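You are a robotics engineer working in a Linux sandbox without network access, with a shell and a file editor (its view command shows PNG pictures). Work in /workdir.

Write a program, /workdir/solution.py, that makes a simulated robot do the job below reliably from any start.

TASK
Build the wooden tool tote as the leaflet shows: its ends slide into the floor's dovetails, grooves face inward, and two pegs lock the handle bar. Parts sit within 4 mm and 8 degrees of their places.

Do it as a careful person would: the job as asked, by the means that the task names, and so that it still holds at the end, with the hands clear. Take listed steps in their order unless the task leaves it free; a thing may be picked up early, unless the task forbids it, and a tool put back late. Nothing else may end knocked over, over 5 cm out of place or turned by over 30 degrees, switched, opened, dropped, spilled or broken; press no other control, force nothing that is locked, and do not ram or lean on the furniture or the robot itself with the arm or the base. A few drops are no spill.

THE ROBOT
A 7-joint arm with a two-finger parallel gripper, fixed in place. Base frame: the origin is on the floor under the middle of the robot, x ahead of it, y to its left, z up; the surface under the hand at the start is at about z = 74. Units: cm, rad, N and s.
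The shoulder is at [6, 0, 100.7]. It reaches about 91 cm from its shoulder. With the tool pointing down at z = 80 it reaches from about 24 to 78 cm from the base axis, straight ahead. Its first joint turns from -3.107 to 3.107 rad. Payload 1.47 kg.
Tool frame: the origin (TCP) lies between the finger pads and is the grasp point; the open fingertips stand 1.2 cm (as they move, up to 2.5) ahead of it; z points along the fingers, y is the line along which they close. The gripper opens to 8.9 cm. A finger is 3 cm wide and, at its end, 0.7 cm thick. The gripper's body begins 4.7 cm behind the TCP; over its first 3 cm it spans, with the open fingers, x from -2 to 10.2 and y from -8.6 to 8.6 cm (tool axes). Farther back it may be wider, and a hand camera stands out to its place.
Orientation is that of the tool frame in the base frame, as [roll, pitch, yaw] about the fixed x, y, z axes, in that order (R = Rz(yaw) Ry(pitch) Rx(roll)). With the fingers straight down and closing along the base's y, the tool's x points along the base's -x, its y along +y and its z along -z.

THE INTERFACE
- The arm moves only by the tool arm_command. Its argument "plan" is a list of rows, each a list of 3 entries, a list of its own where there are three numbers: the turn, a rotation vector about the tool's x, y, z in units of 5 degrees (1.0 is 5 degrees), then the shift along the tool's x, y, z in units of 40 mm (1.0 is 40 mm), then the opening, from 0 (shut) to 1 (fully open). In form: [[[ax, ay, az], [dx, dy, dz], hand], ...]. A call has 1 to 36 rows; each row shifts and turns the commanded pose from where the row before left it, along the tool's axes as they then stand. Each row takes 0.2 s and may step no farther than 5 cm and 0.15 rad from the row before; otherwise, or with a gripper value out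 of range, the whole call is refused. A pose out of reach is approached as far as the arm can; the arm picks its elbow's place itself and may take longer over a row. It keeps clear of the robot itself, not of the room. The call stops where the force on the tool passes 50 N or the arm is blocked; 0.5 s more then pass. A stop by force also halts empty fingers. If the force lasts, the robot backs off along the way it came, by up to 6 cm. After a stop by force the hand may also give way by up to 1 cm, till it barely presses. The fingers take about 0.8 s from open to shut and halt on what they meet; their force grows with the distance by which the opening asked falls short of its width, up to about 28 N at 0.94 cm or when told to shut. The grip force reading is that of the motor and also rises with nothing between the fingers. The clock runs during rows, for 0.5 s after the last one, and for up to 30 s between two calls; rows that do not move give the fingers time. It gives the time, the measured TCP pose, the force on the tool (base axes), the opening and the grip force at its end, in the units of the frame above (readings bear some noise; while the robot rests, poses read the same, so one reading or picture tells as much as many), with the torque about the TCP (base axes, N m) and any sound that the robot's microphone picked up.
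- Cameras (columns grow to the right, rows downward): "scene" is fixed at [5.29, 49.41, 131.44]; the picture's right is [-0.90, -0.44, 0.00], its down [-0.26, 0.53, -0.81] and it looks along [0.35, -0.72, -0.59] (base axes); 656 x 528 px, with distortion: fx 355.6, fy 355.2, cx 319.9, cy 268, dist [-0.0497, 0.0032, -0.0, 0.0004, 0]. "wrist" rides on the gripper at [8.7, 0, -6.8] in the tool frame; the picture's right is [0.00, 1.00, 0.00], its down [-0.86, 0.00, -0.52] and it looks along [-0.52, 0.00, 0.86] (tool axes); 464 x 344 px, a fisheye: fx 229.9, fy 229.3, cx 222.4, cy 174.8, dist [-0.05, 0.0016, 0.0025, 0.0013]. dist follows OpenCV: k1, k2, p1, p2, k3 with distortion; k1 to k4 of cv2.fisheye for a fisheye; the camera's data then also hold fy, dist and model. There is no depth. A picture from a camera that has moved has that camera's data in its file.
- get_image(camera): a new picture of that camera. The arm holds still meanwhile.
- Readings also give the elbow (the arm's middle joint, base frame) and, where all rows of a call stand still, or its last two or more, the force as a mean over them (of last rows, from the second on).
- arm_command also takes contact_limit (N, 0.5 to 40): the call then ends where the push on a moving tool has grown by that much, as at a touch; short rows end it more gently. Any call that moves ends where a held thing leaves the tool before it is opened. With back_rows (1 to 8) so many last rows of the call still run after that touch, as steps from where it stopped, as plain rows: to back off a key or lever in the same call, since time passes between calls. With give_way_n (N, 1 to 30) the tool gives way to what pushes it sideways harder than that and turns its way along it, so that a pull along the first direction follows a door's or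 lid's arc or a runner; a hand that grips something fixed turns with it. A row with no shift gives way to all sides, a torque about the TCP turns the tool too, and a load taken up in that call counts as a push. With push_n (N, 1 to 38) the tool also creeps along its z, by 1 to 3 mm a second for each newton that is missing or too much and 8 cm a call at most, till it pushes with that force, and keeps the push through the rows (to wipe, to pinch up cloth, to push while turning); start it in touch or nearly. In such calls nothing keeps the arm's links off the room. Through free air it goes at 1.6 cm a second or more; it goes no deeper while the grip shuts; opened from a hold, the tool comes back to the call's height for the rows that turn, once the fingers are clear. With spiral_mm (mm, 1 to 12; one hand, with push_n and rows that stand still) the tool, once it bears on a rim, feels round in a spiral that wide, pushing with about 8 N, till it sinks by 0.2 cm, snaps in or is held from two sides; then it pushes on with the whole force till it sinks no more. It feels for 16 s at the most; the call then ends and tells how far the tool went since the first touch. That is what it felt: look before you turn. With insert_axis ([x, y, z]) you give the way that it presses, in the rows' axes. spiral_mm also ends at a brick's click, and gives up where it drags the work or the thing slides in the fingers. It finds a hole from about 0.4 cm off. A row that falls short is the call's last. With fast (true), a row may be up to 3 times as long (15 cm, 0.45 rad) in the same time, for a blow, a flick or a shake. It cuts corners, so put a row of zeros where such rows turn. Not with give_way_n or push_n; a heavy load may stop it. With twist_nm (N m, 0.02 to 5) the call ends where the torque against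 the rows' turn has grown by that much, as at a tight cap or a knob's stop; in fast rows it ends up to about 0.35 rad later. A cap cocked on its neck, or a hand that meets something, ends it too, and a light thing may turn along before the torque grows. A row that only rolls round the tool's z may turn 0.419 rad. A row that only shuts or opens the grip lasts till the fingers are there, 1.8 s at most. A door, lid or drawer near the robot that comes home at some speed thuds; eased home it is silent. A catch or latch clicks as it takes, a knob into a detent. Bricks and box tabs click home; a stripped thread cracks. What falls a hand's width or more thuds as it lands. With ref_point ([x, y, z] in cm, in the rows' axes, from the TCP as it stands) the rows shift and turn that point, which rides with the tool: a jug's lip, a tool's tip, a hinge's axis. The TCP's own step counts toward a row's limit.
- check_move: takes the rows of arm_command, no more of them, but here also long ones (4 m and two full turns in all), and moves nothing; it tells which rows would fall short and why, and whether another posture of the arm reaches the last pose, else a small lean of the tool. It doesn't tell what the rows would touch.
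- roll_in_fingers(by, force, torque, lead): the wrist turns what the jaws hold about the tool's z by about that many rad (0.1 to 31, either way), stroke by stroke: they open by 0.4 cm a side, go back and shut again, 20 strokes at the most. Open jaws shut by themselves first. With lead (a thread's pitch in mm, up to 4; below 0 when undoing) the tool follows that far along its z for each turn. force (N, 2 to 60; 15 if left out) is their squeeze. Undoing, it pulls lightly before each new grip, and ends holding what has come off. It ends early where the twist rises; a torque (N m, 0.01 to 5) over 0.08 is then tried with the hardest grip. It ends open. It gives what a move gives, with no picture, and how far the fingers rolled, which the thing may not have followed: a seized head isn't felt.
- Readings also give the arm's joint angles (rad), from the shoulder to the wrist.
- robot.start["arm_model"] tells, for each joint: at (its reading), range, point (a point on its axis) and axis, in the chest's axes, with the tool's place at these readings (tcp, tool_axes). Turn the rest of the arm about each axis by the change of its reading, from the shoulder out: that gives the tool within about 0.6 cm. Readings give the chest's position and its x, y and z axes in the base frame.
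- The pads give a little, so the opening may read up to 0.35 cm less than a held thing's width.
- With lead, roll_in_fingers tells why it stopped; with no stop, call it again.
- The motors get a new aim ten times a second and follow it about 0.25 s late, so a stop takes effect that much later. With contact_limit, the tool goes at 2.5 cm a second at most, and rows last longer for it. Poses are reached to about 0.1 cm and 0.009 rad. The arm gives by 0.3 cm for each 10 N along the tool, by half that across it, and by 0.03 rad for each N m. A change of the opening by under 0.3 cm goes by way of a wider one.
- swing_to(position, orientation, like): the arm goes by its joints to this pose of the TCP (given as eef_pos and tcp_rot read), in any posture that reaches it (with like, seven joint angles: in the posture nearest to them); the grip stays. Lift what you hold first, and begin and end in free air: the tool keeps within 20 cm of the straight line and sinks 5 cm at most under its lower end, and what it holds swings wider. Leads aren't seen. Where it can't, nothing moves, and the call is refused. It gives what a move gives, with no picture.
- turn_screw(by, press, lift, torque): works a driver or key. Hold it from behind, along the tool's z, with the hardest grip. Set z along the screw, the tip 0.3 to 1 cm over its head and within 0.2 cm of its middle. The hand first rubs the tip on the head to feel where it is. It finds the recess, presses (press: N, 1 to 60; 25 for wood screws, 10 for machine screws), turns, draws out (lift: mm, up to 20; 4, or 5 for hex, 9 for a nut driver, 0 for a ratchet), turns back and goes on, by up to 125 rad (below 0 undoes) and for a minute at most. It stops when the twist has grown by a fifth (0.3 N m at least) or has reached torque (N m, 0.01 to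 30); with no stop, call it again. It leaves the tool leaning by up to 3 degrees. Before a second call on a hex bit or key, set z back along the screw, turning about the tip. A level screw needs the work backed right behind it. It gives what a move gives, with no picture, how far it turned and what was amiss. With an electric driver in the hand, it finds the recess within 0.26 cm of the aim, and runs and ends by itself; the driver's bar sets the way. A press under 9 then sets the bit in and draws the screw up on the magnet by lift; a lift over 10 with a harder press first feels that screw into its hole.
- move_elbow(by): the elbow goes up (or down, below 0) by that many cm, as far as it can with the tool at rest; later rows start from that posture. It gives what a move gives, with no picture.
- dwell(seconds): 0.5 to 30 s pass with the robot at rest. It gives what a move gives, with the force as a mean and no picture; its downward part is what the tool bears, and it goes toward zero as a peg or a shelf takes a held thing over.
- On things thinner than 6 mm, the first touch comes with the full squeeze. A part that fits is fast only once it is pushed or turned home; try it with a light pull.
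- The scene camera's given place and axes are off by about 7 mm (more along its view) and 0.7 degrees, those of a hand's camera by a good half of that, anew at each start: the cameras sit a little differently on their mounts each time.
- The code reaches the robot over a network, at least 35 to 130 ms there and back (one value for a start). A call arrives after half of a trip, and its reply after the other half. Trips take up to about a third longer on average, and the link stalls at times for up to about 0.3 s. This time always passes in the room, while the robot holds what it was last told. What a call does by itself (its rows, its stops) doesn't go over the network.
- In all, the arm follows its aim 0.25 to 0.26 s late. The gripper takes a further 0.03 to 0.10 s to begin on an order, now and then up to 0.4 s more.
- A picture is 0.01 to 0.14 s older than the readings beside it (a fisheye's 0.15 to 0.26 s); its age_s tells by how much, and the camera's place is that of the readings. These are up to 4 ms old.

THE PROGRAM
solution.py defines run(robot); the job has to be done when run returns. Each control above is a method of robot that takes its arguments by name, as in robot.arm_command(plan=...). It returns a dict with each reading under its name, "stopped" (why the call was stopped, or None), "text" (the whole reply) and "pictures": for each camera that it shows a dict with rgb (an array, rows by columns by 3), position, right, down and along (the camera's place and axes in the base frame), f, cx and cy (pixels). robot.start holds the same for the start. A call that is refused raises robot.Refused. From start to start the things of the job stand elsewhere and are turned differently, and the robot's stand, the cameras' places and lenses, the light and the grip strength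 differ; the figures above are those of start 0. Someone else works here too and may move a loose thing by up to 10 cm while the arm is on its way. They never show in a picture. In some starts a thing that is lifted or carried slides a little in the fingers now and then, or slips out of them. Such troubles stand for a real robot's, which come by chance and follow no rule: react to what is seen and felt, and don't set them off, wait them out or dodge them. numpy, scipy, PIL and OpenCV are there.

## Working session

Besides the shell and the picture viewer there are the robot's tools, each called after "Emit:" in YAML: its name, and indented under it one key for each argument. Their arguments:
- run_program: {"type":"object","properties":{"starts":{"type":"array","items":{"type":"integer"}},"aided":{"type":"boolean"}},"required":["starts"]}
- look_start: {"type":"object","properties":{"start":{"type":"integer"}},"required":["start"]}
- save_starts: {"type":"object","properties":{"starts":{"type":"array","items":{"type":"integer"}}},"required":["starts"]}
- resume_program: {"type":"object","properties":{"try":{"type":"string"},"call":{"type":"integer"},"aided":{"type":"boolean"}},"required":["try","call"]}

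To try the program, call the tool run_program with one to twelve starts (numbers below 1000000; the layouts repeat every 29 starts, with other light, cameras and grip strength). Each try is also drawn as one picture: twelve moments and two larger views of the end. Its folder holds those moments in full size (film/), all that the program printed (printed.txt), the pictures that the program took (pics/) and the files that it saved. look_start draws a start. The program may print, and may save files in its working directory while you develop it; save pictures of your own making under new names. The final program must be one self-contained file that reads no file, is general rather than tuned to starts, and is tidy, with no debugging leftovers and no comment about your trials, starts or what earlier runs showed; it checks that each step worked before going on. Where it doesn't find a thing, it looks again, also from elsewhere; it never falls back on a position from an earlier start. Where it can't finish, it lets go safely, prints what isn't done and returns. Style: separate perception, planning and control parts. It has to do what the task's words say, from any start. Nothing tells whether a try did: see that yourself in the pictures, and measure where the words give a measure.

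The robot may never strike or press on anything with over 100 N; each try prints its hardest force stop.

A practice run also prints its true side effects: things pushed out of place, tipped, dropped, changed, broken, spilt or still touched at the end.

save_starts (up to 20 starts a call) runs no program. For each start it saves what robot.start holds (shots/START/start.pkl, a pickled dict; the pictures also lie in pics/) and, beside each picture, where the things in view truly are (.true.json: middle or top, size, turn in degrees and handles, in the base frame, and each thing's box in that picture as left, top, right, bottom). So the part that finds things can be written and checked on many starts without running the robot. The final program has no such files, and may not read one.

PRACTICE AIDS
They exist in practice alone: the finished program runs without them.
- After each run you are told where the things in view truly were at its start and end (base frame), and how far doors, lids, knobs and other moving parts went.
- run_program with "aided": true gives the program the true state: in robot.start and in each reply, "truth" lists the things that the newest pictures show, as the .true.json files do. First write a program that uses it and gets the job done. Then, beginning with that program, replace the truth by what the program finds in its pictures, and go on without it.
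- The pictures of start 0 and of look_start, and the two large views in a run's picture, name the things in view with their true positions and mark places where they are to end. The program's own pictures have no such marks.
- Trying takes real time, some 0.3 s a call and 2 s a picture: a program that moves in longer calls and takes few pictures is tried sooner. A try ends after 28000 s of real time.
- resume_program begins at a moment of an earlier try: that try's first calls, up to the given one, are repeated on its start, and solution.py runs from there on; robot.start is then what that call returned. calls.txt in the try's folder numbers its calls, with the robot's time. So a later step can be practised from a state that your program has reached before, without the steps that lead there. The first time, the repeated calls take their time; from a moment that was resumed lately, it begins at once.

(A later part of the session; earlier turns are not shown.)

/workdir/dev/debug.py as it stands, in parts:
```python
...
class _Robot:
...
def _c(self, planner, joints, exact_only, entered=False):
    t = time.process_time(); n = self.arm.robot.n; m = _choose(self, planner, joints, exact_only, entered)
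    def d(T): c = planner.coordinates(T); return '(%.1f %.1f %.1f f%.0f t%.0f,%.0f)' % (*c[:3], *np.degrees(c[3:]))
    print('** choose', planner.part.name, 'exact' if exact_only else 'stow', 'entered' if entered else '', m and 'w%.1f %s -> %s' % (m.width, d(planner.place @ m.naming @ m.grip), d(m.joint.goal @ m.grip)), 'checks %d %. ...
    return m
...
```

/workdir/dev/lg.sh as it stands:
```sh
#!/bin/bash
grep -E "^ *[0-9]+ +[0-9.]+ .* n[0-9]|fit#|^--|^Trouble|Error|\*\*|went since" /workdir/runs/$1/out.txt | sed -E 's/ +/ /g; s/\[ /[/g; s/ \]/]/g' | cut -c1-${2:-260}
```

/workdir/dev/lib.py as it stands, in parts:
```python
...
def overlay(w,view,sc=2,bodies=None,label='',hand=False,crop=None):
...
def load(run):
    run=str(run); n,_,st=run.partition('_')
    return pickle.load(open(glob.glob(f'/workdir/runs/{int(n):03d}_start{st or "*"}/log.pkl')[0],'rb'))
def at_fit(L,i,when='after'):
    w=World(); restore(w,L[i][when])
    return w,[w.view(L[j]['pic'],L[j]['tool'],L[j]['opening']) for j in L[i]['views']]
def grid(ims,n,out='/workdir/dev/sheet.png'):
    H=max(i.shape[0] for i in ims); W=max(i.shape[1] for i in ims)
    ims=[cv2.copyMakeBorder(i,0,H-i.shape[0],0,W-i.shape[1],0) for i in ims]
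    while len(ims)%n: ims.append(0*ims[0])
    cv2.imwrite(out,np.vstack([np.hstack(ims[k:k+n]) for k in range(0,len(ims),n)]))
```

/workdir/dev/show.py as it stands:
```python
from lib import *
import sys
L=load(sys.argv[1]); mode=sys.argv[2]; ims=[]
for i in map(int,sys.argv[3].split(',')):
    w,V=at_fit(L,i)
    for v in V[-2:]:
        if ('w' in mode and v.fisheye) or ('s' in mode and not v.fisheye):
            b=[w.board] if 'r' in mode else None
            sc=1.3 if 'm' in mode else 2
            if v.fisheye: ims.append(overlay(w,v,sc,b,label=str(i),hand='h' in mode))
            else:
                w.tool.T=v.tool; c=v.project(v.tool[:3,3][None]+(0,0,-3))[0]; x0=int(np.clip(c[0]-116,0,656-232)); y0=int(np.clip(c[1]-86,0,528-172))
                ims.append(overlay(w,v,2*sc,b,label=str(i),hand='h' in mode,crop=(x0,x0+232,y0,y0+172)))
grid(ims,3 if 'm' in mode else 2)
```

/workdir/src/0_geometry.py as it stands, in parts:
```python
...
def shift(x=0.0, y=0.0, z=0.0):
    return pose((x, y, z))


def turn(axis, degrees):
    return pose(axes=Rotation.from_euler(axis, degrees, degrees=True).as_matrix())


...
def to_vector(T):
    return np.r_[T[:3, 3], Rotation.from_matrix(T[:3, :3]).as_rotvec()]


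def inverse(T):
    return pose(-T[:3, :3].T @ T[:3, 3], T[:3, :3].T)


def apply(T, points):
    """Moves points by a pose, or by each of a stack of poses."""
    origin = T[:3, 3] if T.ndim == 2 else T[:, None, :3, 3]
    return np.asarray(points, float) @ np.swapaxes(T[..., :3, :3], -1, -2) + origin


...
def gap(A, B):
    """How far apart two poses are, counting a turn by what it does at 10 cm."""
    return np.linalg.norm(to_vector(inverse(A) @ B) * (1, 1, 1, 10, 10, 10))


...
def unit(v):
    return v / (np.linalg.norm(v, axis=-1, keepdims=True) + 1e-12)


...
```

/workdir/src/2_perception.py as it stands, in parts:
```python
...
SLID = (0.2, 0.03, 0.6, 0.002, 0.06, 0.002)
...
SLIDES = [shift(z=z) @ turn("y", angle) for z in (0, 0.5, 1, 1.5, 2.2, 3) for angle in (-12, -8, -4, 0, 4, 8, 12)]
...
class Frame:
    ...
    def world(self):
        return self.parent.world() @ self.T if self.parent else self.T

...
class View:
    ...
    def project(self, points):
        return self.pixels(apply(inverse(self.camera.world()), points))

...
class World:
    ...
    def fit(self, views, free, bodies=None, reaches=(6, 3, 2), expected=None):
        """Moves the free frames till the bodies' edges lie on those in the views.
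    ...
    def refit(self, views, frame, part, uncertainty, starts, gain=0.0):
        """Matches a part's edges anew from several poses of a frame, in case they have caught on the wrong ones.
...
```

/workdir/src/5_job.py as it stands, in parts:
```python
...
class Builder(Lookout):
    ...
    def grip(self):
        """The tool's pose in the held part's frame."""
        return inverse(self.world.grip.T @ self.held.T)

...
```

```bash
cd /workdir; ls runs/022_start17; cat runs/022_start17/printed.txt | head; dev/lg.sh 022_start17 220 | sed -n '/choose second divider/,/choose third/p' | head -36
```

```text
calls.txt
film
film.png
log.pkl
out.txt
pics
printed.txt
solution.py
Trouble with the second divider: it does not go in.
** search#85 second divider True mid [-22.469   8.289   2.835] up [ 0.  0. -1.] head 180 s0.94 b83  6s
The tote is built.

** choose second divider exact w0.8 (-30.0 7.9 5.7 f90 t0,-30) -> (0.0 -0.6 7.6 f90 t0,-30) checks 1 1.2s
120 334.4 hover<approach n22 at [-29.97 7.86 10.6] e[0.05 -0.03 -0.09 | 2 0 4] F [1.1 -0.1 0.8] M [-0. -0. -0.01] w 2.11 
 fit#78 inspect kit[-0.00 -0.03 0.04 | 0 0 0] second divider [-0.06 0.19 -0.00 | 0 0 1] s0.93 b60 floor s0.87 fit s0.94
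122 338.3 pick<advance n15 at [-30.04 8.15 5.68] e[-0.01 0.10 -0.02 | 2 0 -4] F [0. 0.3 0.5] M [-0.04 0.01 0.03] w 2.11 co=5 
123 339.4 set_opening<grip n1 at [-30.03 8.14 5.66] e[-0.00 0.09 -0.04 | 2 0 -4] F [-0.4 -0.2 0.] M [-0. -0. -0.01] w 0.79 
124 343.5 carry<advance n11 at [-30.01 8.15 9.73] e[0.02 0.10 0.03 | 2 0 -4] F [0.4 -0.4 0.2] M [-0.01 0.03 -0.] w 0.79 co=8 
125 357.3 carry<advance n36 at [-12.97 3.43 23.5] e[-0.07 -0.10 0.04 | 1 0 -6] F [-0.5 0.5 0.5] M [0.03 -0.04 -0.] w 0.79 co=4 
126 366.9 carry<advance n24 at [-0.11 -0.67 15.63] e[-0.15 -0.15 0.17 | 2 0 -0] F [0.3 -0.3 0.3] M [0.01 0.01 0.01] w 0.79 co=4 
127 369.3 carry<advance n9 at [-0.06 -0.57 14.13] e[-0.10 -0.04 0.17 | 0 0 1] F [-1.1 -0.4 -0.4] M [0. -0.01 0.06] w 0.79 co=4 
 fit#81 check_hold kit[-0.01 0.02 -0.04 | -0 -0 0] grip[-0.07 0.00 -0.08 | -0 -2 0] second divider [-0.06 -0.03 6.72 | 2 0 3] s0.63 b-1 floor s0.92 fit s0.93
 ** refit second divider [-0.10 -0.01 0.35 | 0 -147 -0] s0.92 b38 1.5s
130 376.3 fit_from_above<join n21 at [-0.09 -0.68 14.31] e[-0.14 -0.03 0.11 | 2 -4 -2] F [0.4 0.7 -0.] M [0.04 0.02 0.02] w 0.79 co=4 
131 380.6 slide<fit_from_above n33 at [-0.13 -0.64 12.27] e[-0.17 0.01 4.37 | 5 -4 -4] F [0.5 -0.4 0.4] M [0.07 -0.01 -0.01] w 0.79 co=4.0 stopped in row 18: TOUCH 
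132 382.1 feel_to<slide n4 at [-0.11 -0.71 12.52] e[-0.16 -0.06 -0.10 | 1 -3 -2] F [-0.8 0.6 -0.5] M [0.06 0.04 -0.02] w 0.79 co=10 
133 383.5 slide<fit_from_above n19 at [-0.15 -0.69 12.25] e[-0.19 -0.04 4.35 | 5 -3 -2] F [0.2 -0.5 0.1] M [0.1 0.01 -0.01] w 0.79 co=6.0 stopped in row 4: TOUCH 
134 384.7 feel_to<slide n3 at [-0.01 -0.76 12.43] e[-0.06 -0.10 -0.07 | 1 -3 -2] F [0.3 0.7 0.1] M [0.02 -0.02 -0.] w 0.79 co=10 
135 386.2 slide<fit_from_above n19 at [-0.1 -0.59 12.18] e[-0.14 0.07 4.28 | 12 -3 -5] F [-0.6 0.3 1.3] M [0.04 -0.02 -0.04] w 0.79 co=8.0 stopped in row 5: TOUCH 
136 387.6 feel_to<slide n4 at [-0.05 -0.78 12.52] e[-0.10 -0.13 -0.02 | 3 -7 -5] F [0.6 -0.3 -0.3] M [-0. -0.03 -0.04] w 0.79 co=10 
137 389.3 slide<fit_from_above n19 at [-0.12 -0.62 12.08] e[-0.16 0.03 4.18 | 14 -7 -9] F [-0.7 -0.7 1.4] M [0.06 -0.01 -0.02] w 0.79 co=10.0 stopped in row 5: TOUCH 
138 390.5 feel_to<slide n3 at [-0.06 -0.73 12.28] e[-0.11 -0.08 -0.06 | 1 -3 -2] F [-0.2 -0.4 -1.] M [0.01 -0.02 0.01] w 0.79 co=10 
139 392.7 join<advance n8 at [-0.05 -0.77 14.23] e[-0.10 -0.11 -0.07 | 1 -3 -2] F [-0.1 -0.6 0.] M [0.01 -0. -0.04] w 0.79 co=12 
Trouble with the second divider: it does not go in.
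140 395.6 carry<put_away n6 at [-0.02 -0.81 15.71] e[-0.07 -0.15 -0.09 | 1 -3 -2] F [0.3 -0.8 -0.1] M [0.01 -0. -0.03] w 0.79 co=8 
141 409.5 carry<put_away n36 at [-16.1 6.88 17.22] e[-0.10 -0.12 -0.21 | 1 -2 -6] F [1.3 -0.9 -0.3] M [0.01 -0.01 -0.01] w 0.79 co=4 
142 416.4 carry<put_away n18 at [-22.57 7.76 9.5] e[-0.08 -0.05 -0.20 | 1 -2 -6] F [0.9 0.1 -0.1] M [0.01 0.03 -0.01] w 0.79 co=4 
143 418.6 carry<put_away n8 at [-22.6 7.76 8.48] e[-0.11 -0.05 -0.22 | 1 -2 -6] F [0.1 0.2 -0.9] M [-0.01 -0.04 0.02] w 0.79 co=4 
144 421.0 slide<put_away n22 at [-22.58 7.74 7.79] e[-0.09 -0.08 1.69 | -0 -4 -6] F [0.1 -0.9 -1.6] M [0.01 -0.05 -0.02] w 0.79 co=4.0 stopped in row 9: TOUCH 
145 439.8 feel_round<slide n1 at [-22.55 7.19 6.31] e[-0.06 -0.62 -1.48 | -9 -9 2] F [0.4 1.9 3.7] M [-0.02 -0.06 0.07] w 0.79 pu=3 sp=3.0 in=[-0.62, 0.0, 0.78] {'the tool went since the first touch': [-0.34, -0.38, -0.1
146 441.9 slide<put_away n9 at [-22.58 7.32 6.14] e[-0.08 -0.49 0.04 | -13 -7 2] F [0.7 0.3 1.6] M [-0.09 -0.08 0.04] w 0.79 co=4.0 stopped in row 8: TOUCH 
147 444.4 let_go<put_away n8 at [-22.68 7.32 11.01] e[-0.11 -0.02 -0.26 | 1 2 3] F [0.1 -0.9 0.7] M [0.02 -0.01 0.03] w 2.08 
149 448.1 hover<look_from n15 at [-11.6 3.9 22.8] e[-0.03 -0.10 -0.20 | 3 8 -6] F [-0.5 -0.6 -0.5] M [-0.01 0.01 -0.01] w 2.08 
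152 451.1 hover<look_from n11 at [-22.58 -0.98 22.94] e[-0.02 0.02 -0.06 | 4 0 3] F [-0.6 -0.5 0.5] M [0.02 0.01 0.01] w 2.08 
 fit#84 take_stock kit[0.01 0.03 0.00 | 0 -0 1] third divider [-0.04 -0.02 0.00 | -0 0 -3] s0.96 b85 handle bar [-0.01 -0.01 0.00 | 0 0 0] s0.96 b131 first peg [0.00 -0.04 -0.00 | -0 0 -1] s0.00 b0 second peg [-0.02 -0.0
** search#85 second divider True mid [-22.469 8.289 2.835] up [0. 0. -1.] head 180 s0.94 b83 6s
** choose second divider exact w0.8 (-22.5 8.0 5.8 f90 t0,-15) -> (0.1 -0.3 7.7 f90 t-0,-15) checks 1 0.9s
156 462.4 hover<approach n9 at [-22.48 7.95 10.71] e[-0.01 -0.00 -0.11 | -3 3 0] F [-0.1 0.8 0.5] M [0.01 -0.02 0.02] w 2.08 
```

```bash
cd /workdir; for r in 022_start18 022_start21 021_start15; do echo == $r; dev/lg.sh $r 200 | grep -B3 -A0 "slipped" ; dev/lg.sh $r 200 | grep -E "refit|choose.*(stow|None)"; done
```

```text
== 022_start18
 85 239.6 set_opening<grip n1 at [28.96 -12.6 6.66] e[-0.06 -0.09 -0.05 | 4 -2 1] F [0.6 1.1 1.] M [0.05 -0.04 -0.01] w 1.00 
 86 242.8 carry<advance n12 at [28.91 -12.58 11.34] e[-0.11 -0.06 0.13 | 2 -2 1] F [-0.1 -0.4 -0.8] M [0.01 0.02 -0.02] w 1.00 co=8 
 87 250.7 carry<advance n36 at [12.18 -10.05 11.15] e[6.42 -2.05 -7.06 | 2 1 2] F [-0.3 0.1 0.] M [-0.05 -0.05 0.01] w 0.00 co=4 stopped in row 20: the held thing left the tool 
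Trouble with the second side: it slipped in the fingers.
--
271 804.2 carry<stow n36 at [20.31 -11.44 9.54] e[0.13 0.06 -0.24 | -2 -1 -0] F [-0.3 -0.6 0.3] M [-0. -0.01 -0.01] w 1.20 co=4 
272 812.0 carry<stow n36 at [10.14 -11.4 9.62] e[0.16 0.10 -0.16 | -1 3 -1] F [-0.1 -0.2 -0.6] M [-0.04 -0.01 -0.02] w 1.20 co=4 
273 815.5 carry<stow n25 at [8.06 -11.33 7.25] e[9.21 1.52 1.77 | 0 -0 2] F [0.5 -0.4 -0.1] M [-0.01 -0.02 -0.01] w 0.00 co=4 stopped in row 12: TOUCH 
Trouble with the first peg: it slipped in the fingers.
 ** refit second side [-0.01 -0.00 -0.00 | -0 0 1] s0.96 b141 2.2s
 ** refit first divider [-0.01 0.01 0.00 | 0 -0 6] s0.93 b89 0.0s
 ** refit second divider [-0.02 0.00 -0.00 | 0 0 -5] s0.86 b57 0.1s
 ** refit third divider [-0.03 0.00 0.13 | -0 -9 -0] s0.90 b65 1.5s
 ** refit first end [0.01 -0.00 0.00 | -0 -1 -1] s0.88 b87 1.0s
 ** refit handle bar [-0.01 -0.00 -0.00 | -0 -1 -0] s0.94 b153 1.8s
 ** refit first end [0.01 -0.01 0.00 | 0 -85 0] s0.75 b7 0.6s
 ** refit second end [-0.00 -0.00 0.01 | -1 0 1] s0.97 b167 0.8s
 ** refit handle bar [-0.04 0.00 0.14 | -0 19 0] s0.86 b76 2.3s
 ** refit handle bar [0.01 0.00 -0.11 | -0 -1 -0] s0.82 b63 2.1s
** choose first peg exact None checks 0 0.2s
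** choose first peg stow None checks 0 0.0s
** choose first peg stow None checks 0 0.0s
** choose first peg stow None checks 0 0.0s
** choose first peg stow None checks 0 0.0s
** choose first peg stow None checks 0 0.0s
** choose first peg stow None checks 0 0.0s
** choose first peg stow None checks 0 0.0s
** choose first peg stow None checks 0 0.0s
** choose first peg stow None checks 0 0.0s
** choose first peg stow None checks 0 0.0s
** choose first peg stow None checks 0 0.0s
** choose first peg stow None checks 0 0.0s
** choose first peg stow None checks 0 0.0s
** choose first peg stow None checks 0 0.0s
** choose first peg stow None checks 0 0.0s
** choose first peg stow None checks 0 0.0s
** choose first peg stow None checks 0 0.0s
** choose first peg stow None checks 0 0.0s
** choose first peg stow None checks 2 1.0s
** choose first peg stow w1.2 (25.0 4.7 6.0 f90 t0,-75) -> (-1.1 -12.9 2.9 f-45 t0,1) checks 1 0.4s
** choose first peg stow w1.2 (-1.4 -12.6 2.8 f135 t-0,-61) -> (25.0 7.3 5.6 f90 t-0,15) checks 1 0.9s
** choose first peg exact None checks 0 0.1s
** choose first peg stow None checks 0 0.0s
** choose first peg stow None checks 0 0.0s
** choose first peg stow None checks 0 0.0s
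** choose first peg stow None checks 0 0.0s
** choose first peg stow None checks 0 0.0s
** choose first peg stow None checks 0 0.0s
** choose first peg stow None checks 0 0.0s
** choose first peg stow None checks 0 0.0s
** choose first peg stow None checks 0 0.0s
** choose first peg stow None checks 0 0.0s
** choose first peg stow None checks 0 0.0s
** choose first peg stow None checks 0 0.0s
** choose first peg stow None checks 0 0.0s
** choose first peg stow None checks 0 0.0s
** choose first peg stow None checks 0 0.0s
** choose first peg stow None checks 0 0.0s
** choose first peg stow None checks 0 0.0s
** choose first peg stow None checks 0 0.0s
** choose first peg stow None checks 0 0.0s
** choose first peg stow None checks 0 0.0s
** choose first peg stow None checks 0 0.0s
** choose first peg stow None checks 0 0.0s
** choose first peg stow None checks 0 0.0s
** choose first peg stow None checks 0 0.0s
** choose first peg stow None checks 0 0.0s
** choose first peg stow None checks 0 0.0s
** choose first peg stow None checks 0 0.0s
** choose first peg stow None checks 0 0.0s
** choose first peg stow None checks 0 0.0s
** choose first peg stow None checks 0 0.0s
** choose first peg stow None checks 0 0.0s
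** choose first peg stow None checks 0 0.0s
** choose first peg stow None checks 0 0.0s
** choose first peg stow None checks 0 0.0s
** choose first peg stow None checks 0 0.0s
** choose first peg stow None checks 0 0.0s
** choose first peg stow None checks 0 0.0s
** choose first peg stow None checks 0 0.0s
** choose first peg stow None checks 0 0.0s
** choose first peg stow None checks 0 0.0s
** choose first peg stow None checks 0 0.0s
** choose first peg stow None checks 0 0.0s
** choose first peg stow None checks 0 0.0s
** choose first peg stow None checks 0 0.0s
** choose first peg stow None checks 0 0.0s
** choose first peg stow None checks 0 0.0s
** choose first peg stow None checks 0 0.0s
** choose first peg stow None checks 0 0.0s
** choose first peg stow None checks 0 0.0s
** choose first peg stow None checks 0 0.0s
** choose first peg stow None checks 0 0.0s
** choose first peg stow None checks 0 0.0s
** choose first peg stow None checks 0 0.0s
** choose first peg stow None checks 0 0.0s
** choose first peg stow None checks 0 0.0s
** choose first peg stow None checks 0 0.0s
** choose first peg stow None checks 0 0.0s
** choose first peg stow None checks 0 0.0s
** choose first peg stow None checks 0 0.0s
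** choose first peg stow None checks 0 0.0s
** choose first peg stow None checks 0 0.0s
** choose first peg stow None checks 0 0.0s
** choose first peg stow None checks 0 0.0s
** choose first peg stow None checks 0 0.0s
** choose first peg stow None checks 0 0.0s
** choose first peg stow None checks 0 0.0s
** choose first peg stow None checks 0 0.0s
** choose first peg stow None checks 0 0.0s
** choose first peg stow None checks 0 0.0s
** choose first peg stow None checks 0 0.0s
** choose first peg stow None checks 0 0.0s
** choose first peg stow None checks 0 0.0s
** choose first peg stow None checks 0 0.0s
** choose first peg stow None checks 0 0.0s
** choose first peg stow None checks 0 0.0s
** choose first peg stow None checks 0 0.0s
** choose first peg stow None checks 0 0.0s
** choose first peg stow None checks 0 0.0s
** choose first peg stow None checks 0 0.0s
** choose first peg stow None checks 0 0.0s
** choose first peg stow None checks 0 0.0s
** choose first peg stow None checks 0 0.0s
** choose first peg stow None checks 0 0.0s
** choose first peg stow None checks 0 0.0s
** choose first peg stow None checks 0 0.0s
** choose first peg stow None checks 0 0.0s
** choose first peg stow None checks 0 0.0s
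** choose first peg stow None checks 0 0.0s
** choose first peg stow None checks 0 0.0s
** choose first peg stow None checks 0 0.0s
** choose first peg stow None checks 0 0.0s
** choose first peg stow None checks 0 0.0s
** choose first peg stow None checks 0 0.0s
** choose first peg stow None checks 0 0.0s
** choose first peg stow None checks 0 0.0s
** choose first peg stow None checks 0 0.0s
** choose first peg stow None checks 0 0.0s
** choose first peg stow None checks 0 0.0s
** choose first peg stow None checks 0 0.0s
** choose first peg stow None checks 0 0.0s
** choose first peg stow None checks 0 0.0s
** choose first peg stow None checks 0 0.0s
** choose first peg stow None checks 0 0.0s
** choose first peg stow None checks 0 0.0s
** choose first peg stow None checks 0 0.0s
** choose first peg stow None checks 0 0.0s
** choose first peg stow None checks 0 0.0s
** choose first peg stow None checks 0 0.0s
** choose first peg stow None checks 0 0.0s
** choose first peg stow None checks 0 0.0s
** choose first peg stow None checks 0 0.0s
** choose first peg stow None checks 0 0.0s
** choose first peg stow None checks 0 0.0s
** choose first peg stow None checks 0 0.0s
** choose first peg stow None checks 0 0.0s
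** choose first peg stow None checks 0 0.0s
** choose first peg stow None checks 0 0.0s
** choose first peg stow None checks 0 0.0s
** choose first peg stow None checks 0 0.0s
** choose first peg stow None checks 0 0.0s
** choose first peg stow None checks 0 0.0s
** choose first peg stow None checks 0 0.0s
** choose first peg stow None checks 0 0.0s
** choose first peg stow None checks 0 0.0s
** choose first peg stow None checks 0 0.0s
** choose first peg stow None checks 0 0.0s
** choose first peg stow None checks 0 0.0s
** choose first peg stow None checks 0 0.0s
** choose first peg stow None checks 0 0.0s
** choose first peg stow None checks 0 0.0s
** choose first peg stow None checks 0 0.0s
** choose first peg stow None checks 0 0.0s
** choose first peg stow None checks 0 0.0s
** choose first peg stow None checks 0 0.0s
** choose first peg stow None checks 0 0.0s
** choose first peg stow None checks 0 0.0s
** choose first peg stow None checks 0 0.0s
** choose first peg stow None checks 0 0.0s
** choose first peg stow None checks 0 0.0s
** choose first peg stow None checks 0 0.0s
** choose first peg stow None checks 0 0.0s
** choose first peg stow None checks 0 0.0s
** choose first peg stow None checks 0 0.0s
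** choose first peg stow None checks 0 0.0s
** choose first peg stow None checks 0 0.0s
** choose first peg stow None checks 0 0.0s
** choose first peg stow None checks 0 0.0s
** choose first peg stow None checks 0 0.0s
** choose first peg stow None checks 0 0.0s
** choose first peg stow None checks 0 0.0s
** choose first peg stow None checks 0 0.0s
** choose first peg stow None checks 0 0.0s
** choose first peg stow None checks 0 0.0s
** choose first peg stow None checks 0 0.0s
** choose first peg stow None checks 0 0.0s
** choose first peg stow None checks 0 0.0s
** choose first peg stow None checks 0 0.0s
** choose first peg stow None checks 0 0.0s
** choose first peg stow None checks 0 0.0s
** choose first peg stow None checks 0 0.0s
** choose first peg stow None checks 0 0.0s
** choose first peg stow None checks 0 0.0s
** choose first peg exact None checks 0 0.1s
** choose first peg stow None checks 0 0.0s
** choose first peg stow None checks 0 0.0s
** choose first peg stow None checks 0 0.0s
** choose first peg stow None checks 0 0.0s
** choose first peg stow None checks 0 0.0s
** choose first peg stow None checks 0 0.0s
** choose first peg stow None checks 0 0.0s
** choose first peg stow None checks 0 0.0s
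** choose first peg stow None checks 0 0.0s
** choose first peg stow None checks 0 0.0s
** choose first peg stow None checks 0 0.0s
** choose first peg stow None checks 0 0.0s
** choose first peg stow None checks 0 0.0s
** choose first peg stow None checks 0 0.0s
** choose first peg stow None checks 0 0.0s
** choose first peg stow None checks 0 0.0s
** choose first peg stow None checks 0 0.0s
** choose first peg stow None checks 0 0.0s
** choose first peg stow None checks 0 0.0s
** choose first peg stow None checks 0 0.0s
** choose first peg stow None checks 0 0.0s
** choose first peg stow None checks 0 0.0s
** choose first peg stow None checks 0 0.0s
** choose first peg stow None checks 0 0.0s
** choose first peg stow None checks 0 0.0s
** choose first peg stow None checks 0 0.0s
** choose first peg stow None checks 0 0.0s
** choose first peg stow None checks 0 0.0s
** choose first peg stow None checks 0 0.0s
** choose first peg stow None checks 0 0.0s
** choose first peg stow None checks 0 0.0s
** choose first peg stow None checks 0 0.0s
** choose first peg stow None checks 0 0.0s
** choose first peg stow None checks 0 0.0s
** choose first peg stow None checks 0 0.0s
** choose first peg stow None checks 0 0.0s
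** choose first peg stow None checks 0 0.0s
** choose first peg stow None checks 0 0.0s
** choose first peg stow None checks 0 0.0s
** choose first peg stow None checks 0 0.0s
** choose first peg stow None checks 0 0.0s
** choose first peg stow None checks 0 0.0s
** choose first peg stow None checks 0 0.0s
** choose first peg stow None checks 0 0.0s
** choose first peg stow None checks 0 0.0s
** choose first peg stow None checks 0 0.0s
** choose first peg stow None checks 0 0.0s
** choose first peg stow None checks 0 0.0s
** choose first peg stow None checks 0 0.0s
** choose first peg stow None checks 0 0.0s
** choose first peg stow None checks 0 0.0s
** choose first peg stow None checks 0 0.0s
** choose first peg stow None checks 0 0.0s
** choose first peg stow None checks 0 0.0s
** choose first peg stow None checks 0 0.0s
** choose first peg stow None checks 0 0.0s
** choose first peg stow None checks 0 0.0s
** choose first peg stow None checks 0 0.0s
** choose first peg stow None checks 0 0.0s
** choose first peg stow None checks 0 0.0s
** choose first peg stow None checks 0 0.0s
** choose first peg stow None checks 0 0.0s
** choose first peg stow None checks 0 0.0s
** choose first peg stow None checks 0 0.0s
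** choose first peg stow None checks 0 0.0s
** choose first peg stow None checks 0 0.0s
** choose first peg stow None checks 0 0.0s
** choose first peg stow None checks 0 0.0s
** choose first peg stow None checks 0 0.0s
** choose first peg stow None checks 0 0.0s
** choose first peg stow None checks 0 0.0s
** choose first peg stow None checks 0 0.0s
** choose first peg stow None checks 0 0.0s
** choose first peg stow None checks 0 0.0s
** choose first peg stow None checks 0 0.0s
** choose first peg stow None checks 0 0.0s
** choose first peg stow None checks 0 0.0s
** choose first peg stow None checks 0 0.0s
** choose first peg stow None checks 0 0.0s
** choose first peg stow None checks 0 0.0s
** choose first peg stow None checks 0 0.0s
** choose first peg stow None checks 0 0.0s
** choose first peg stow None checks 0 0.0s
** choose first peg stow None checks 0 0.0s
** choose first peg stow None checks 0 0.0s
** choose first peg stow None checks 0 0.0s
** choose first peg stow None checks 0 0.0s
** choose first peg stow None checks 0 0.0s
** choose first peg stow None checks 0 0.0s
** choose first peg stow None checks 0 0.0s
** choose first peg stow None checks 0 0.0s
** choose first peg stow None checks 0 0.0s
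** choose first peg stow None checks 0 0.0s
** choose first peg stow None checks 0 0.0s
** choose first peg stow None checks 0 0.0s
** choose first peg stow None checks 0 0.0s
** choose first peg stow None checks 0 0.0s
** choose first peg stow None checks 0 0.0s
** choose first peg stow None checks 0 0.0s
** choose first peg stow None checks 0 0.0s
** choose first peg stow None checks 0 0.0s
** choose first peg stow None checks 0 0.0s
** choose first peg stow None checks 0 0.0s
** choose first peg stow None checks 0 0.0s
** choose first peg stow None checks 0 0.0s
** choose first peg stow None checks 0 0.0s
** choose first peg stow None checks 0 0.0s
** choose first peg stow None checks 0 0.0s
** choose first peg stow None checks 0 0.0s
** choose first peg stow None checks 0 0.0s
** choose first peg stow None checks 0 0.0s
** choose first peg stow None checks 0 0.0s
** choose first peg stow None checks 0 0.0s
** choose first peg stow None checks 0 0.0s
** choose first peg stow None checks 0 0.0s
** choose first peg stow None checks 0 0.0s
< truncated lines 323-416 >
...s
** choose first peg stow None checks 0 0.0s
** choose first peg stow None checks 0 0.0s
** choose first peg stow None checks 0 0.0s
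** choose first peg stow None checks 0 0.0s
** choose first peg stow None checks 0 0.0s
** choose first peg stow None checks 0 0.0s
** choose first peg stow None checks 0 0.0s
** choose first peg stow None checks 0 0.0s
** choose first peg stow None checks 0 0.0s
** choose first peg stow None checks 0 0.0s
** choose first peg stow None checks 0 0.0s
** choose first peg stow None checks 0 0.0s
** choose first peg stow None checks 0 0.0s
** choose first peg stow None checks 0 0.0s
** choose first peg stow None checks 0 0.0s
** choose first peg stow None checks 0 0.0s
** choose first peg stow None checks 0 0.0s
** choose first peg stow None checks 0 0.0s
** choose first peg stow None checks 0 0.0s
** choose first peg stow None checks 0 0.0s
** choose first peg stow None checks 0 0.0s
** choose first peg stow None checks 0 0.0s
** choose first peg stow None checks 0 0.0s
** choose first peg stow None checks 0 0.0s
** choose first peg stow None checks 0 0.0s
** choose first peg stow None checks 0 0.0s
** choose first peg stow None checks 0 0.0s
** choose first peg stow None checks 0 0.0s
** choose first peg stow None checks 0 0.0s
** choose first peg stow None checks 0 0.0s
** choose first peg stow None checks 0 0.0s
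** choose first peg stow None checks 0 0.0s
** choose first peg stow None checks 0 0.0s
** choose first peg stow None checks 0 0.0s
** choose first peg stow None checks 0 0.0s
** choose first peg stow None checks 0 0.0s
** choose first peg stow None checks 0 0.0s
** choose first peg stow None checks 0 0.0s
** choose first peg stow None checks 0 0.0s
** choose first peg stow None checks 0 0.0s
** choose first peg stow None checks 0 0.0s
** choose first peg stow None checks 0 0.0s
** choose first peg stow None checks 0 0.0s
** choose first peg stow None checks 0 0.0s
** choose first peg stow None checks 0 0.0s
** choose first peg stow None checks 0 0.0s
** choose first peg stow None checks 0 0.0s
** choose first peg stow None checks 0 0.0s
** choose first peg stow None checks 0 0.0s
** choose first peg stow None checks 0 0.0s
** choose first peg stow None checks 0 0.0s
** choose first peg stow None checks 0 0.0s
** choose first peg stow None checks 0 0.0s
** choose first peg stow None checks 0 0.0s
** choose first peg stow None checks 0 0.0s
** choose first peg stow None checks 0 0.0s
** choose first peg stow None checks 0 0.0s
** choose first peg stow None checks 0 0.0s
** choose first peg stow None checks 0 0.0s
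** choose first peg stow None checks 0 0.0s
** choose first peg stow None checks 0 0.0s
** choose first peg stow None checks 0 0.0s
** choose first peg stow None checks 0 0.0s
** choose first peg stow None checks 0 0.0s
** choose first peg stow None checks 0 0.0s
** choose first peg stow None checks 0 0.0s
** choose first peg stow None checks 0 0.0s
** choose first peg stow None checks 0 0.0s
** choose first peg stow None checks 0 0.0s
** choose first peg stow None checks 0 0.0s
** choose first peg stow None checks 0 0.0s
** choose first peg stow None checks 0 0.0s
** choose first peg stow None checks 0 0.0s
** choose first peg stow None checks 0 0.0s
** choose first peg stow None checks 0 0.0s
** choose first peg stow None checks 0 0.0s
** choose first peg stow None checks 0 0.0s
** choose first peg stow None checks 0 0.0s
** choose first peg stow None checks 0 0.0s
** choose first peg stow None checks 0 0.0s
** choose first peg stow None checks 0 0.0s
** choose first peg stow None checks 0 0.0s
** choose first peg stow None checks 0 0.0s
** choose first peg stow None checks 0 0.0s
** choose first peg stow None checks 0 0.0s
** choose first peg stow None checks 0 0.0s
** choose first peg stow None checks 0 0.0s
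** choose first peg stow None checks 0 0.0s
** choose first peg stow None checks 0 0.0s
** choose first peg stow None checks 0 0.0s
** choose first peg stow None checks 0 0.0s
** choose first peg stow None checks 0 0.0s
** choose first peg stow None checks 0 0.0s
** choose first peg stow None checks 0 0.0s
** choose first peg stow None checks 0 0.0s
** choose first peg stow None checks 0 0.0s
** choose first peg stow None checks 0 0.0s
** choose first peg stow None checks 0 0.0s
** choose first peg stow None checks 0 0.0s
** choose first peg stow None checks 0 0.0s
** choose first peg stow None checks 0 0.0s
** choose first peg stow None checks 0 0.0s
** choose first peg stow None checks 0 0.0s
** choose first peg stow None checks 0 0.0s
** choose first peg stow None checks 0 0.0s
** choose first peg stow None checks 0 0.0s
** choose first peg stow None checks 0 0.0s
** choose first peg stow None checks 0 0.0s
** choose first peg stow None checks 0 0.0s
** choose first peg stow None checks 0 0.0s
** choose first peg stow None checks 0 0.0s
** choose first peg stow None checks 0 0.0s
** choose first peg stow None checks 0 0.0s
** choose first peg stow None checks 0 0.0s
** choose first peg stow None checks 0 0.0s
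** choose first peg exact None checks 0 0.1s
** choose first peg stow None checks 0 0.0s
** choose first peg stow None checks 0 0.0s
** choose first peg stow None checks 0 0.0s
** choose first peg stow None checks 0 0.0s
** choose first peg stow None checks 0 0.0s
** choose first peg stow None checks 0 0.0s
** choose first peg stow None checks 0 0.0s
** choose first peg stow None checks 0 0.0s
** choose first peg stow None checks 0 0.0s
** choose first peg stow None checks 0 0.0s
** choose first peg stow None checks 0 0.0s
** choose first peg stow None checks 0 0.0s
** choose first peg stow None checks 0 0.0s
** choose first peg stow None checks 0 0.0s
** choose first peg stow None checks 0 0.0s
** choose first peg stow None checks 0 0.0s
** choose first peg stow None checks 0 0.0s
** choose first peg stow None checks 0 0.0s
** choose first peg stow None checks 0 0.0s
** choose first peg stow None checks 0 0.0s
** choose first peg stow None checks 0 0.0s
** choose first peg stow None checks 0 0.0s
** choose first peg stow None checks 0 0.0s
** choose first peg stow None checks 0 0.0s
** choose first peg stow None checks 0 0.0s
** choose first peg stow None checks 0 0.0s
** choose first peg stow None checks 0 0.0s
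** choose first peg stow None checks 0 0.0s
** choose first peg stow None checks 0 0.0s
** choose first peg stow None checks 0 0.0s
** choose first peg stow None checks 0 0.0s
** choose first peg stow None checks 0 0.0s
** choose first peg stow None checks 0 0.0s
** choose first peg stow None checks 0 0.0s
** choose first peg stow None checks 0 0.0s
** choose first peg stow None checks 0 0.0s
** choose first peg stow None checks 0 0.0s
** choose first peg stow None checks 0 0.0s
** choose first peg stow None checks 0 0.0s
** choose first peg stow None checks 0 0.0s
** choose first peg stow None checks 0 0.0s
** choose first peg stow None checks 0 0.0s
** choose first peg stow None checks 0 0.0s
** choose first peg stow None checks 0 0.0s
** choose first peg stow None checks 0 0.0s
** choose first peg stow None checks 0 0.0s
** choose first peg stow None checks 0 0.0s
** choose first peg stow None checks 0 0.0s
** choose first peg stow None checks 0 0.0s
** choose first peg stow None checks 0 0.0s
** choose first peg stow None checks 0 0.0s
** choose first peg stow None checks 0 0.0s
** choose first peg stow None checks 0 0.0s
** choose first peg stow None checks 0 0.0s
** choose first peg stow None checks 0 0.0s
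** choose first peg stow None checks 0 0.0s
** choose first peg stow None checks 0 0.0s
** choose first peg stow None checks 0 0.0s
** choose first peg stow None checks 0 0.0s
** choose first peg stow None checks 0 0.0s
** choose first peg stow None checks 0 0.0s
** choose first peg stow None checks 0 0.0s
** choose first peg stow None checks 0 0.0s
** choose first peg stow None checks 0 0.0s
** choose first peg stow None checks 0 0.0s
** choose first peg stow None checks 0 0.0s
** choose first peg stow None checks 0 0.0s
** choose first peg stow None checks 0 0.0s
** choose first peg stow None checks 0 0.0s
** choose first peg stow None checks 0 0.0s
** choose first peg stow None checks 0 0.0s
** choose first peg stow None checks 0 0.0s
** choose first peg stow None checks 0 0.0s
** choose first peg stow None checks 0 0.0s
** choose first peg stow None checks 0 0.0s
** choose first peg stow None checks 0 0.0s
** choose first peg stow None checks 0 0.0s
** choose first peg stow None checks 0 0.0s
** choose first peg stow None checks 0 0.0s
** choose first peg stow None checks 0 0.0s
** choose first peg stow None checks 0 0.0s
** choose first peg stow None checks 0 0.0s
** choose first peg stow None checks 0 0.0s
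** choose first peg stow None checks 0 0.0s
** choose first peg stow None checks 0 0.0s
** choose first peg stow None checks 0 0.0s
** choose first peg stow None checks 0 0.0s
** choose first peg stow None checks 0 0.0s
** choose first peg stow None checks 0 0.0s
** choose first peg stow None checks 0 0.0s
** choose first peg stow None checks 0 0.0s
** choose first peg stow None checks 0 0.0s
** choose first peg stow None checks 0 0.0s
** choose first peg stow None checks 0 0.0s
** choose first peg stow None checks 0 0.0s
** choose first peg stow None checks 0 0.0s
** choose first peg stow None checks 0 0.0s
** choose first peg stow None checks 0 0.0s
** choose first peg stow None checks 0 0.0s
** choose first peg stow None checks 0 0.0s
** choose first peg stow None checks 0 0.0s
** choose first peg stow None checks 0 0.0s
** choose first peg stow None checks 0 0.0s
** choose first peg stow None checks 0 0.0s
** choose first peg stow None checks 0 0.0s
** choose first peg stow None checks 0 0.0s
** choose first peg stow None checks 0 0.0s
** choose first peg stow None checks 0 0.0s
** choose first peg stow None checks 0 0.0s
** choose first peg stow None checks 0 0.0s
** choose first peg stow None checks 0 0.0s
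** choose first peg stow None checks 0 0.0s
** choose first peg stow None checks 0 0.0s
** choose first peg stow None checks 0 0.0s
** choose first peg stow None checks 0 0.0s
** choose first peg stow None checks 0 0.0s
** choose first peg stow None checks 0 0.0s
** choose first peg stow None checks 0 0.0s
** choose first peg stow None checks 0 0.0s
** choose first peg stow None checks 0 0.0s
** choose first peg stow None checks 0 0.0s
** choose first peg stow None checks 0 0.0s
** choose first peg stow None checks 0 0.0s
** choose first peg stow None checks 0 0.0s
** choose first peg stow None checks 0 0.0s
** choose first peg stow None checks 0 0.0s
** choose first peg stow None checks 0 0.0s
** choose first peg stow None checks 0 0.0s
** choose first peg stow None checks 0 0.0s
** choose first peg stow None checks 0 0.0s
** choose first peg stow None checks 0 0.0s
** choose first peg stow None checks 0 0.0s
** choose first peg stow None checks 0 0.0s
** choose first peg stow None checks 0 0.0s
** choose first peg stow None checks 0 0.0s
** choose first peg stow None checks 0 0.0s
** choose first peg stow None checks 0 0.0s
** choose first peg stow None checks 0 0.0s
** choose first peg stow None checks 0 0.0s
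** choose first peg stow None checks 0 0.0s
** choose first peg stow None checks 0 0.0s
** choose first peg stow None checks 0 0.0s
** choose first peg stow None checks 0 0.0s
** choose first peg stow None checks 0 0.0s
** choose first peg stow None checks 0 0.0s
** choose first peg stow None checks 0 0.0s
** choose first peg stow None checks 0 0.0s
** choose first peg stow None checks 0 0.0s
** choose first peg stow None checks 0 0.0s
** choose first peg stow None checks 0 0.0s
** choose first peg stow None checks 0 0.0s
** choose first peg stow None checks 0 0.0s
** choose first peg stow None checks 0 0.0s
** choose first peg stow None checks 0 0.0s
** choose first peg stow None checks 0 0.0s
** choose first peg stow None checks 0 0.0s
** choose first peg stow None checks 0 0.0s
** choose first peg stow None checks 0 0.0s
** choose first peg stow None checks 0 0.0s
** choose first peg stow None checks 0 0.0s
** choose first peg stow None checks 0 0.0s
** choose first peg stow None checks 0 0.0s
** choose first peg exact None checks 0 0.1s
** choose first peg stow None checks 0 0.0s
** choose first peg stow None checks 0 0.0s
** choose first peg stow w2.4 (6.9 -13.2 3.2 f47 t-0,-30) -> (-3.0 -9.8 3.2 f90 t-0,-30) checks 1 0.2s
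** choose first peg stow None checks 0 0.0s
** choose first peg stow None checks 0 0.0s
** choose first peg stow w2.4 (6.9 -13.2 3.2 f47 t-0,-30) -> (-3.8 -10.2 3.2 f135 t0,-30) checks 1 0.2s
** choose first peg stow None checks 0 0.1s
** choose first peg stow None checks 0 0.0s
** choose first peg stow w5.0 (5.9 -13.8 2.8 f-43 t0,-15) -> (-3.0 -11.3 2.8 f90 t-0,-15) checks 1 0.2s
** choose first peg stow None checks 0 0.0s
** choose first peg stow None checks 0 0.0s
** choose first peg stow w2.4 (7.4 -12.7 2.6 f47 t-0,-0) -> (-4.3 -12.3 2.6 f225 t-0,-0) checks 1 0.3s
** choose first peg stow w2.4 (-4.9 -12.9 3.1 f45 t0,-45) -> (27.5 6.0 5.7 f0 t-0,45) checks 1 0.6s
** choose first peg exact None checks 0 0.1s
** choose first peg stow w2.4 (-4.9 -13.1 3.1 f45 t0,-45) -> (27.5 6.0 5.7 f0 t0,45) checks 1 0.5s
 ** refit first peg [0.08 0.01 0.00 | -0 64 0] s0.94 b51 1.3s
== 022_start21
236 671.5 set_opening<grip n1 at [30.9 6.02 6.4] e[-0.13 -0.02 -0.06 | 2 -0 -2] F [2.1 -0.4 0.9] M [0.01 -0.11 0.01] w 1.19 
237 674.9 carry<advance n12 at [30.82 6.08 10.86] e[-0.20 0.04 -0.10 | 2 5 0] F [-0.4 -0.4 -0.4] M [-0.01 -0.04 -0.03] w 1.19 co=8 
238 685.6 carry<advance n36 at [10.59 9.3 10.82] e[8.96 -0.20 -0.14 | 0 5 -1] F [0.8 -0.2 -0.7] M [0.01 -0.01 -0.02] w 0.01 co=4 stopped in row 28: the held thing left the tool 
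Trouble with the second peg: it slipped in the fingers.
 ** refit second side [-0.01 -0.00 -0.00 | -0 1 1] s0.93 b132 2.6s
 ** refit first end [-0.00 -0.00 -0.00 | 0 0 1] s0.91 b145 1.0s
 ** refit second end [-0.00 -0.00 -0.01 | -0 0 0] s0.94 b107 1.0s
 ** refit second end [0.00 -0.01 0.01 | -1 0 1] s0.87 b137 1.0s
 ** refit handle bar [-0.00 0.00 -0.00 | -0 1 0] s0.84 b75 1.6s
 ** refit second peg [0.00 0.02 -0.00 | -0 0 3] s0.76 b19 0.0s
== 021_start15
 83 212.5 pick<advance n15 at [25.03 -12.58 6.66] e[0.01 -0.09 -0.05 | -0 0 3] F [0.2 0.2 0.8] M [0.04 0.01 0.02] w 2.32 co=5 
 84 213.7 set_opening<grip n1 at [25.07 -12.49 6.67] e[0.05 -0.00 -0.04 | -0 0 1] F [0.4 -0.5 0.9] M [0. -0.06 -0.07] w 1.00 
 85 216.9 carry<advance n12 at [24.99 -12.43 11.25] e[-0.03 0.06 0.04 | 2 0 3] F [-0.5 -0.6 0.3] M [0. -0.04 0.02] w 0.01 co=8 
Trouble with the second side: it slipped in the fingers.
 ** refit second side [0.00 0.01 -0.00 | 0 -0 0] s0.95 b196 0.6s
 ** refit second side [0.00 0.02 -0.00 | 3 -0 -0] s0.85 b107 0.6s
 ** refit second side [-0.00 0.00 -0.01 | 0 2 0] s0.93 b129 1.2s
 ** refit handle bar [0.37 -0.00 -0.01 | 0 9 0] s0.94 b140 1.0s
```

```bash
cd /workdir/dev; sed -i "s/^    print('\*\* choose', planner/    if m or exact_only: print('** choose', planner/" debug.py; sed -i 's/| cut -c1-${2:-260}/| grep -v "stow None" | cut -c1-${2:-260}/' lg.sh; cat > t_slid2.py <<'E'
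from lib import *
import sys
L=load(sys.argv[1]); ims=[]
for i in map(int,sys.argv[2].split(',')):
    w,V=at_fit(L,i); p=[p for p in w.parts.values() if p.parent is w.grip][0]; T=w.grip.T
    s0=w.refit(V,w.grip,p,SLID,[]); print(i,p.name,'old %.2f %.0f'%s0)
    res=[]
    for off,rs in itertools.product(SLIDES,((8,4,2,2),(3,2))):
        w.grip.T=T@off; s=w.fit(V,{w.grip:SLID},[p],rs)[p]; d=to_vector(inverse(T)@w.grip.T); res.append((round(s.balance),round(s.share,2),np.round(d[[0,2]],2).tolist(),round(d[4]*1000),w.grip.T))
    res.sort(key=lambda r:-r[0]); top=[]
    for r in res:
        if all(gap(r[-1],q[-1])>.3 for q in top): top.append(r)
    for r in top[:5]: print('   ',r[:4])
    for G in [T]+[r[-1] for r in top[:2]]:
        w.grip.T=G
        for v in V:
            w.tool.T=v.tool; c=v.project(apply(p.world(),p.shape.middle)[None])[0]; R=100 if v.fisheye else 50; x0,y0=int(max(c[0]-R,0)),int(max(c[1]-R,0))
            ims.append(overlay(w,v,200/R,[p],crop=(x0,x0+2*R,y0,y0+2*R)))
grid(ims[0::2]+ims[1::2],3)
E
python3 t_slid2.py 22_17 81; ./lg.sh 022_start18 200 | grep -B4 -A12 -- "-85 0" | cut -c1-200
```

```text
81 second divider old 0.61 -4
    (38, np.float64(0.92), [-0.1, 0.35], -147)
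    (34, np.float64(0.89), [-0.13, 0.93], -226)
    (33, np.float64(0.87), [-0.04, 0.47], -194)
    (30, np.float64(0.87), [-0.11, 0.39], -225)
    (30, np.float64(0.87), [-0.2, 0.84], -182)
228 680.4 pick<advance n13 at [3.48 -0.08 14.13] e[-0.04 0.00 0.11 | 4 -3 -2] F [-0.7 -1.1 0.4] M [0.01 0.01 -0.01] w 3.33 co=5 
229 681.6 set_opening<grip n1 at [3.51 -0.03 14.15] e[-0.01 0.05 0.13 | 5 7 -2] F [-0.1 0.6 -0.1] M [0.01 0.04 -0.03] w 2.01 
230 686.0 enter_window<fit_bar n19 at [-2.93 -0.03 14.34] e[-0.12 -0.06 0.04 | 4 1 -0] F [-0.4 -0.3 0.2] M [0.02 0.09 -0.01] w 2.01 co=6 
 fit#134 check_hold kit[-0.01 0.01 -0.00 | 0 -0 0] grip[-0.04 0.02 0.13 | -0 -7 1] first end [0.09 -0.01 0.03 | 0 -3 3] s0.23 b0 second end [0.01 0.02 -0.01 | -2 -0 3] s0.94 b106 handle bar [5.11 -0.0
 ** refit first end [0.01 -0.01 0.00 | 0 -85 0] s0.75 b7 0.6s
** leans [np.float64(-1.06), np.float64(-0.0)]
233 692.2 feel_to<enter_window n9 at [-3.67 0.06 14.26] e[0.06 0.06 -0.04 | -3 5 -2] F [0.4 -0.2 -0.8] M [-0.01 0.08 -0.01] w 2.01 co=4 
234 700.0 wiggle<enter_window n36 at [-4.55 -0.02 14.41] e[0.09 -0.03 0.11 | -1 4 2] F [-0.4 -0.1 -0.5] M [0.04 0.05 0.01] w 2.01 co=7 
 fit#137 check_hold kit[-0.02 -0.00 0.01 | 0 -0 0] grip[-0.01 0.01 0.13 | -0 -7 1] first end [0.09 -0.01 0.03 | 0 -90 3] s0.35 b1 second end [0.03 0.01 -0.01 | -1 1 3] s0.96 b153 handle bar [3.48 -0.0
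 ** refit second end [-0.00 -0.00 0.01 | -1 0 1] s0.97 b167 0.8s
** leans [np.float64(-1.09), np.float64(-0.04)]
237 706.1 enter_window<fit_bar n10 at [-2.71 0.11 14.29] e[0.10 0.12 -0.01 | -1 5 -4] F [-0.2 0.5 -0.3] M [-0.01 0.06 0.] w 2.01 co=6 
 fit#140 check_hold kit[0.00 0.01 -0.01 | 0 -0 -0] grip[-0.03 0.01 0.14 | -0 -8 2] first end [0.10 -0.01 0.03 | 0 -91 3] s0.55 b2 second end [0.02 0.01 -0.00 | -0 0 3] s0.87 b99 handle bar [5.30 0.08 
 ** refit handle bar [-0.04 0.00 0.14 | -0 19 0] s0.86 b76 2.3s
** leans [np.float64(-1.09), np.float64(-0.03)]
240 713.8 feel_to<enter_window n11 at [-3.95 -0.01 14.29] e[-0.18 -0.01 -0.16 | -0 1 -2] F [0.1 -0.8 -1.3] M [0.01 0.23 -0.01] w 2.01 co=4 
241 721.6 wiggle<enter_window n36 at [-4.66 0.01 14.4] e[0.00 0.01 -0.05 | 1 -3 0] F [0.6 -0.1 -1.3] M [-0.02 0.02 -0.01] w 2.01 co=7 
```

View /workdir/dev/sheet.png

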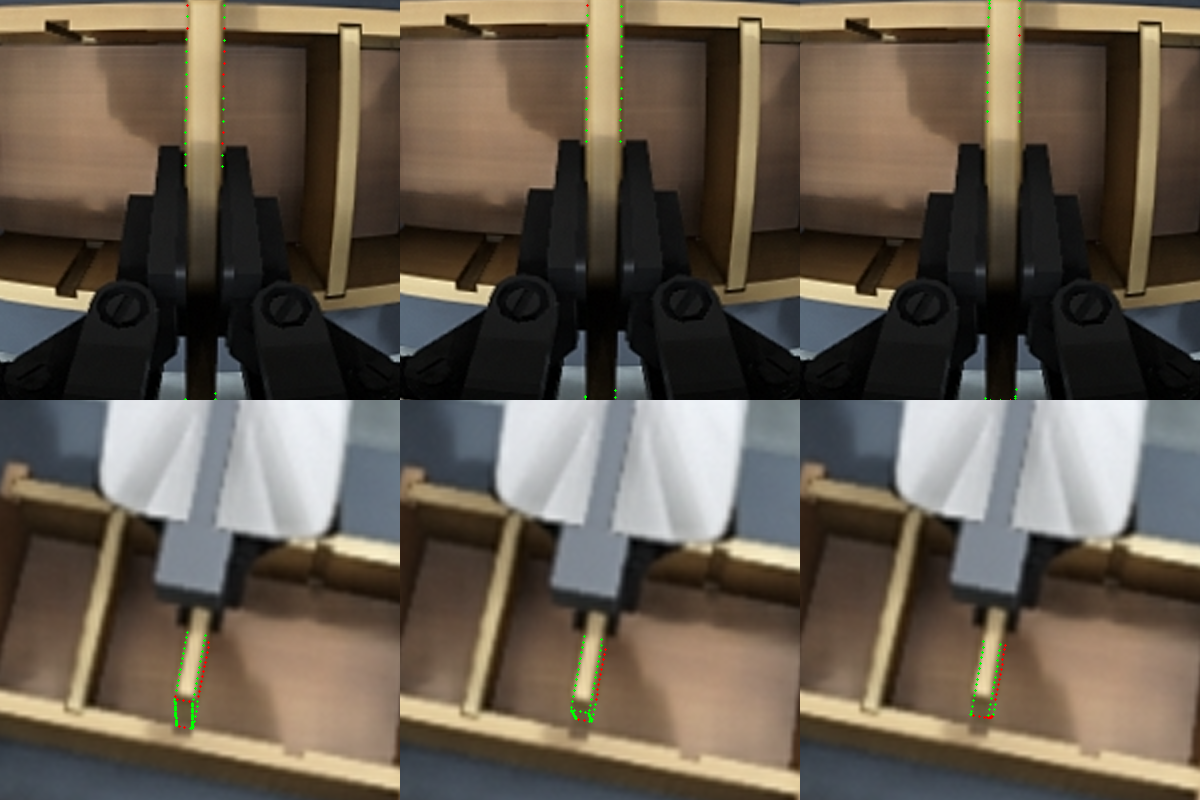

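```bash
cd /workdir/dev; cat > t_slid4.py <<'E'
from lib import *
import sys
L=load(sys.argv[1])
for i in map(int,sys.argv[2].split(',')):
    w,V=at_fit(L,i); p=[p for p in w.parts.values() if p.parent is w.grip][0]; T=w.grip.T
    down=unit(-V[0].tool[2,:3]*(1,0,1)); print(i,p.name,'down',down,'com',apply(T@p.T,p.shape.middle))
    for d in (0,.3,.6,1,1.4):
        row=[]
        for a in (-12,-8,-4,0,4,8):
            w.grip.T=shift(*d*down)@T@turn('y',a); s=w.fit(V,{w.grip:(.05,.03,.1,.002,.01,.002)},[p],(3,2))[p]; row.append('%4.0f/%.2f'%(s.balance,s.share))
        print('  ',d,*row)
E
python3 t_slid4.py 22_17 81; python3 t_slid4.py 21_10 35; python3 show.py 22_17 w 81
```

```text
81 second divider down [-0.505 -0.     0.863] com [-0.94   0.002  2.718]
   0   14/0.74    6/0.68    0/0.64    8/0.69    5/0.68  -17/0.53
   0.3   29/0.86   38/0.92    0/0.64   -3/0.62    1/0.65    3/0.66
   0.6   22/0.81   22/0.81   27/0.84   -7/0.59   -4/0.61  -12/0.56
   1   17/0.76   30/0.89   22/0.81   22/0.80  -14/0.54  -12/0.56
   1.4   16/0.76   27/0.86    9/0.71   16/0.76   13/0.73    4/0.67
35 second end down [-0.001 -0.     1.   ] com [-0.008 -0.013  4.479]
   0   10/0.69   23/0.73   43/0.80   54/0.83    5/0.67  -40/0.54
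   0.3   11/0.69   30/0.75   64/0.86   75/0.89   22/0.72  -46/0.52
   0.6   -3/0.64   30/0.76   55/0.83   86/0.93   33/0.76  -15/0.61
   1   -1/0.65   11/0.69   38/0.78   96/0.97   52/0.82   17/0.70
   1.4   -9/0.62    1/0.65   53/0.84   68/0.88    8/0.68    2/0.66
```

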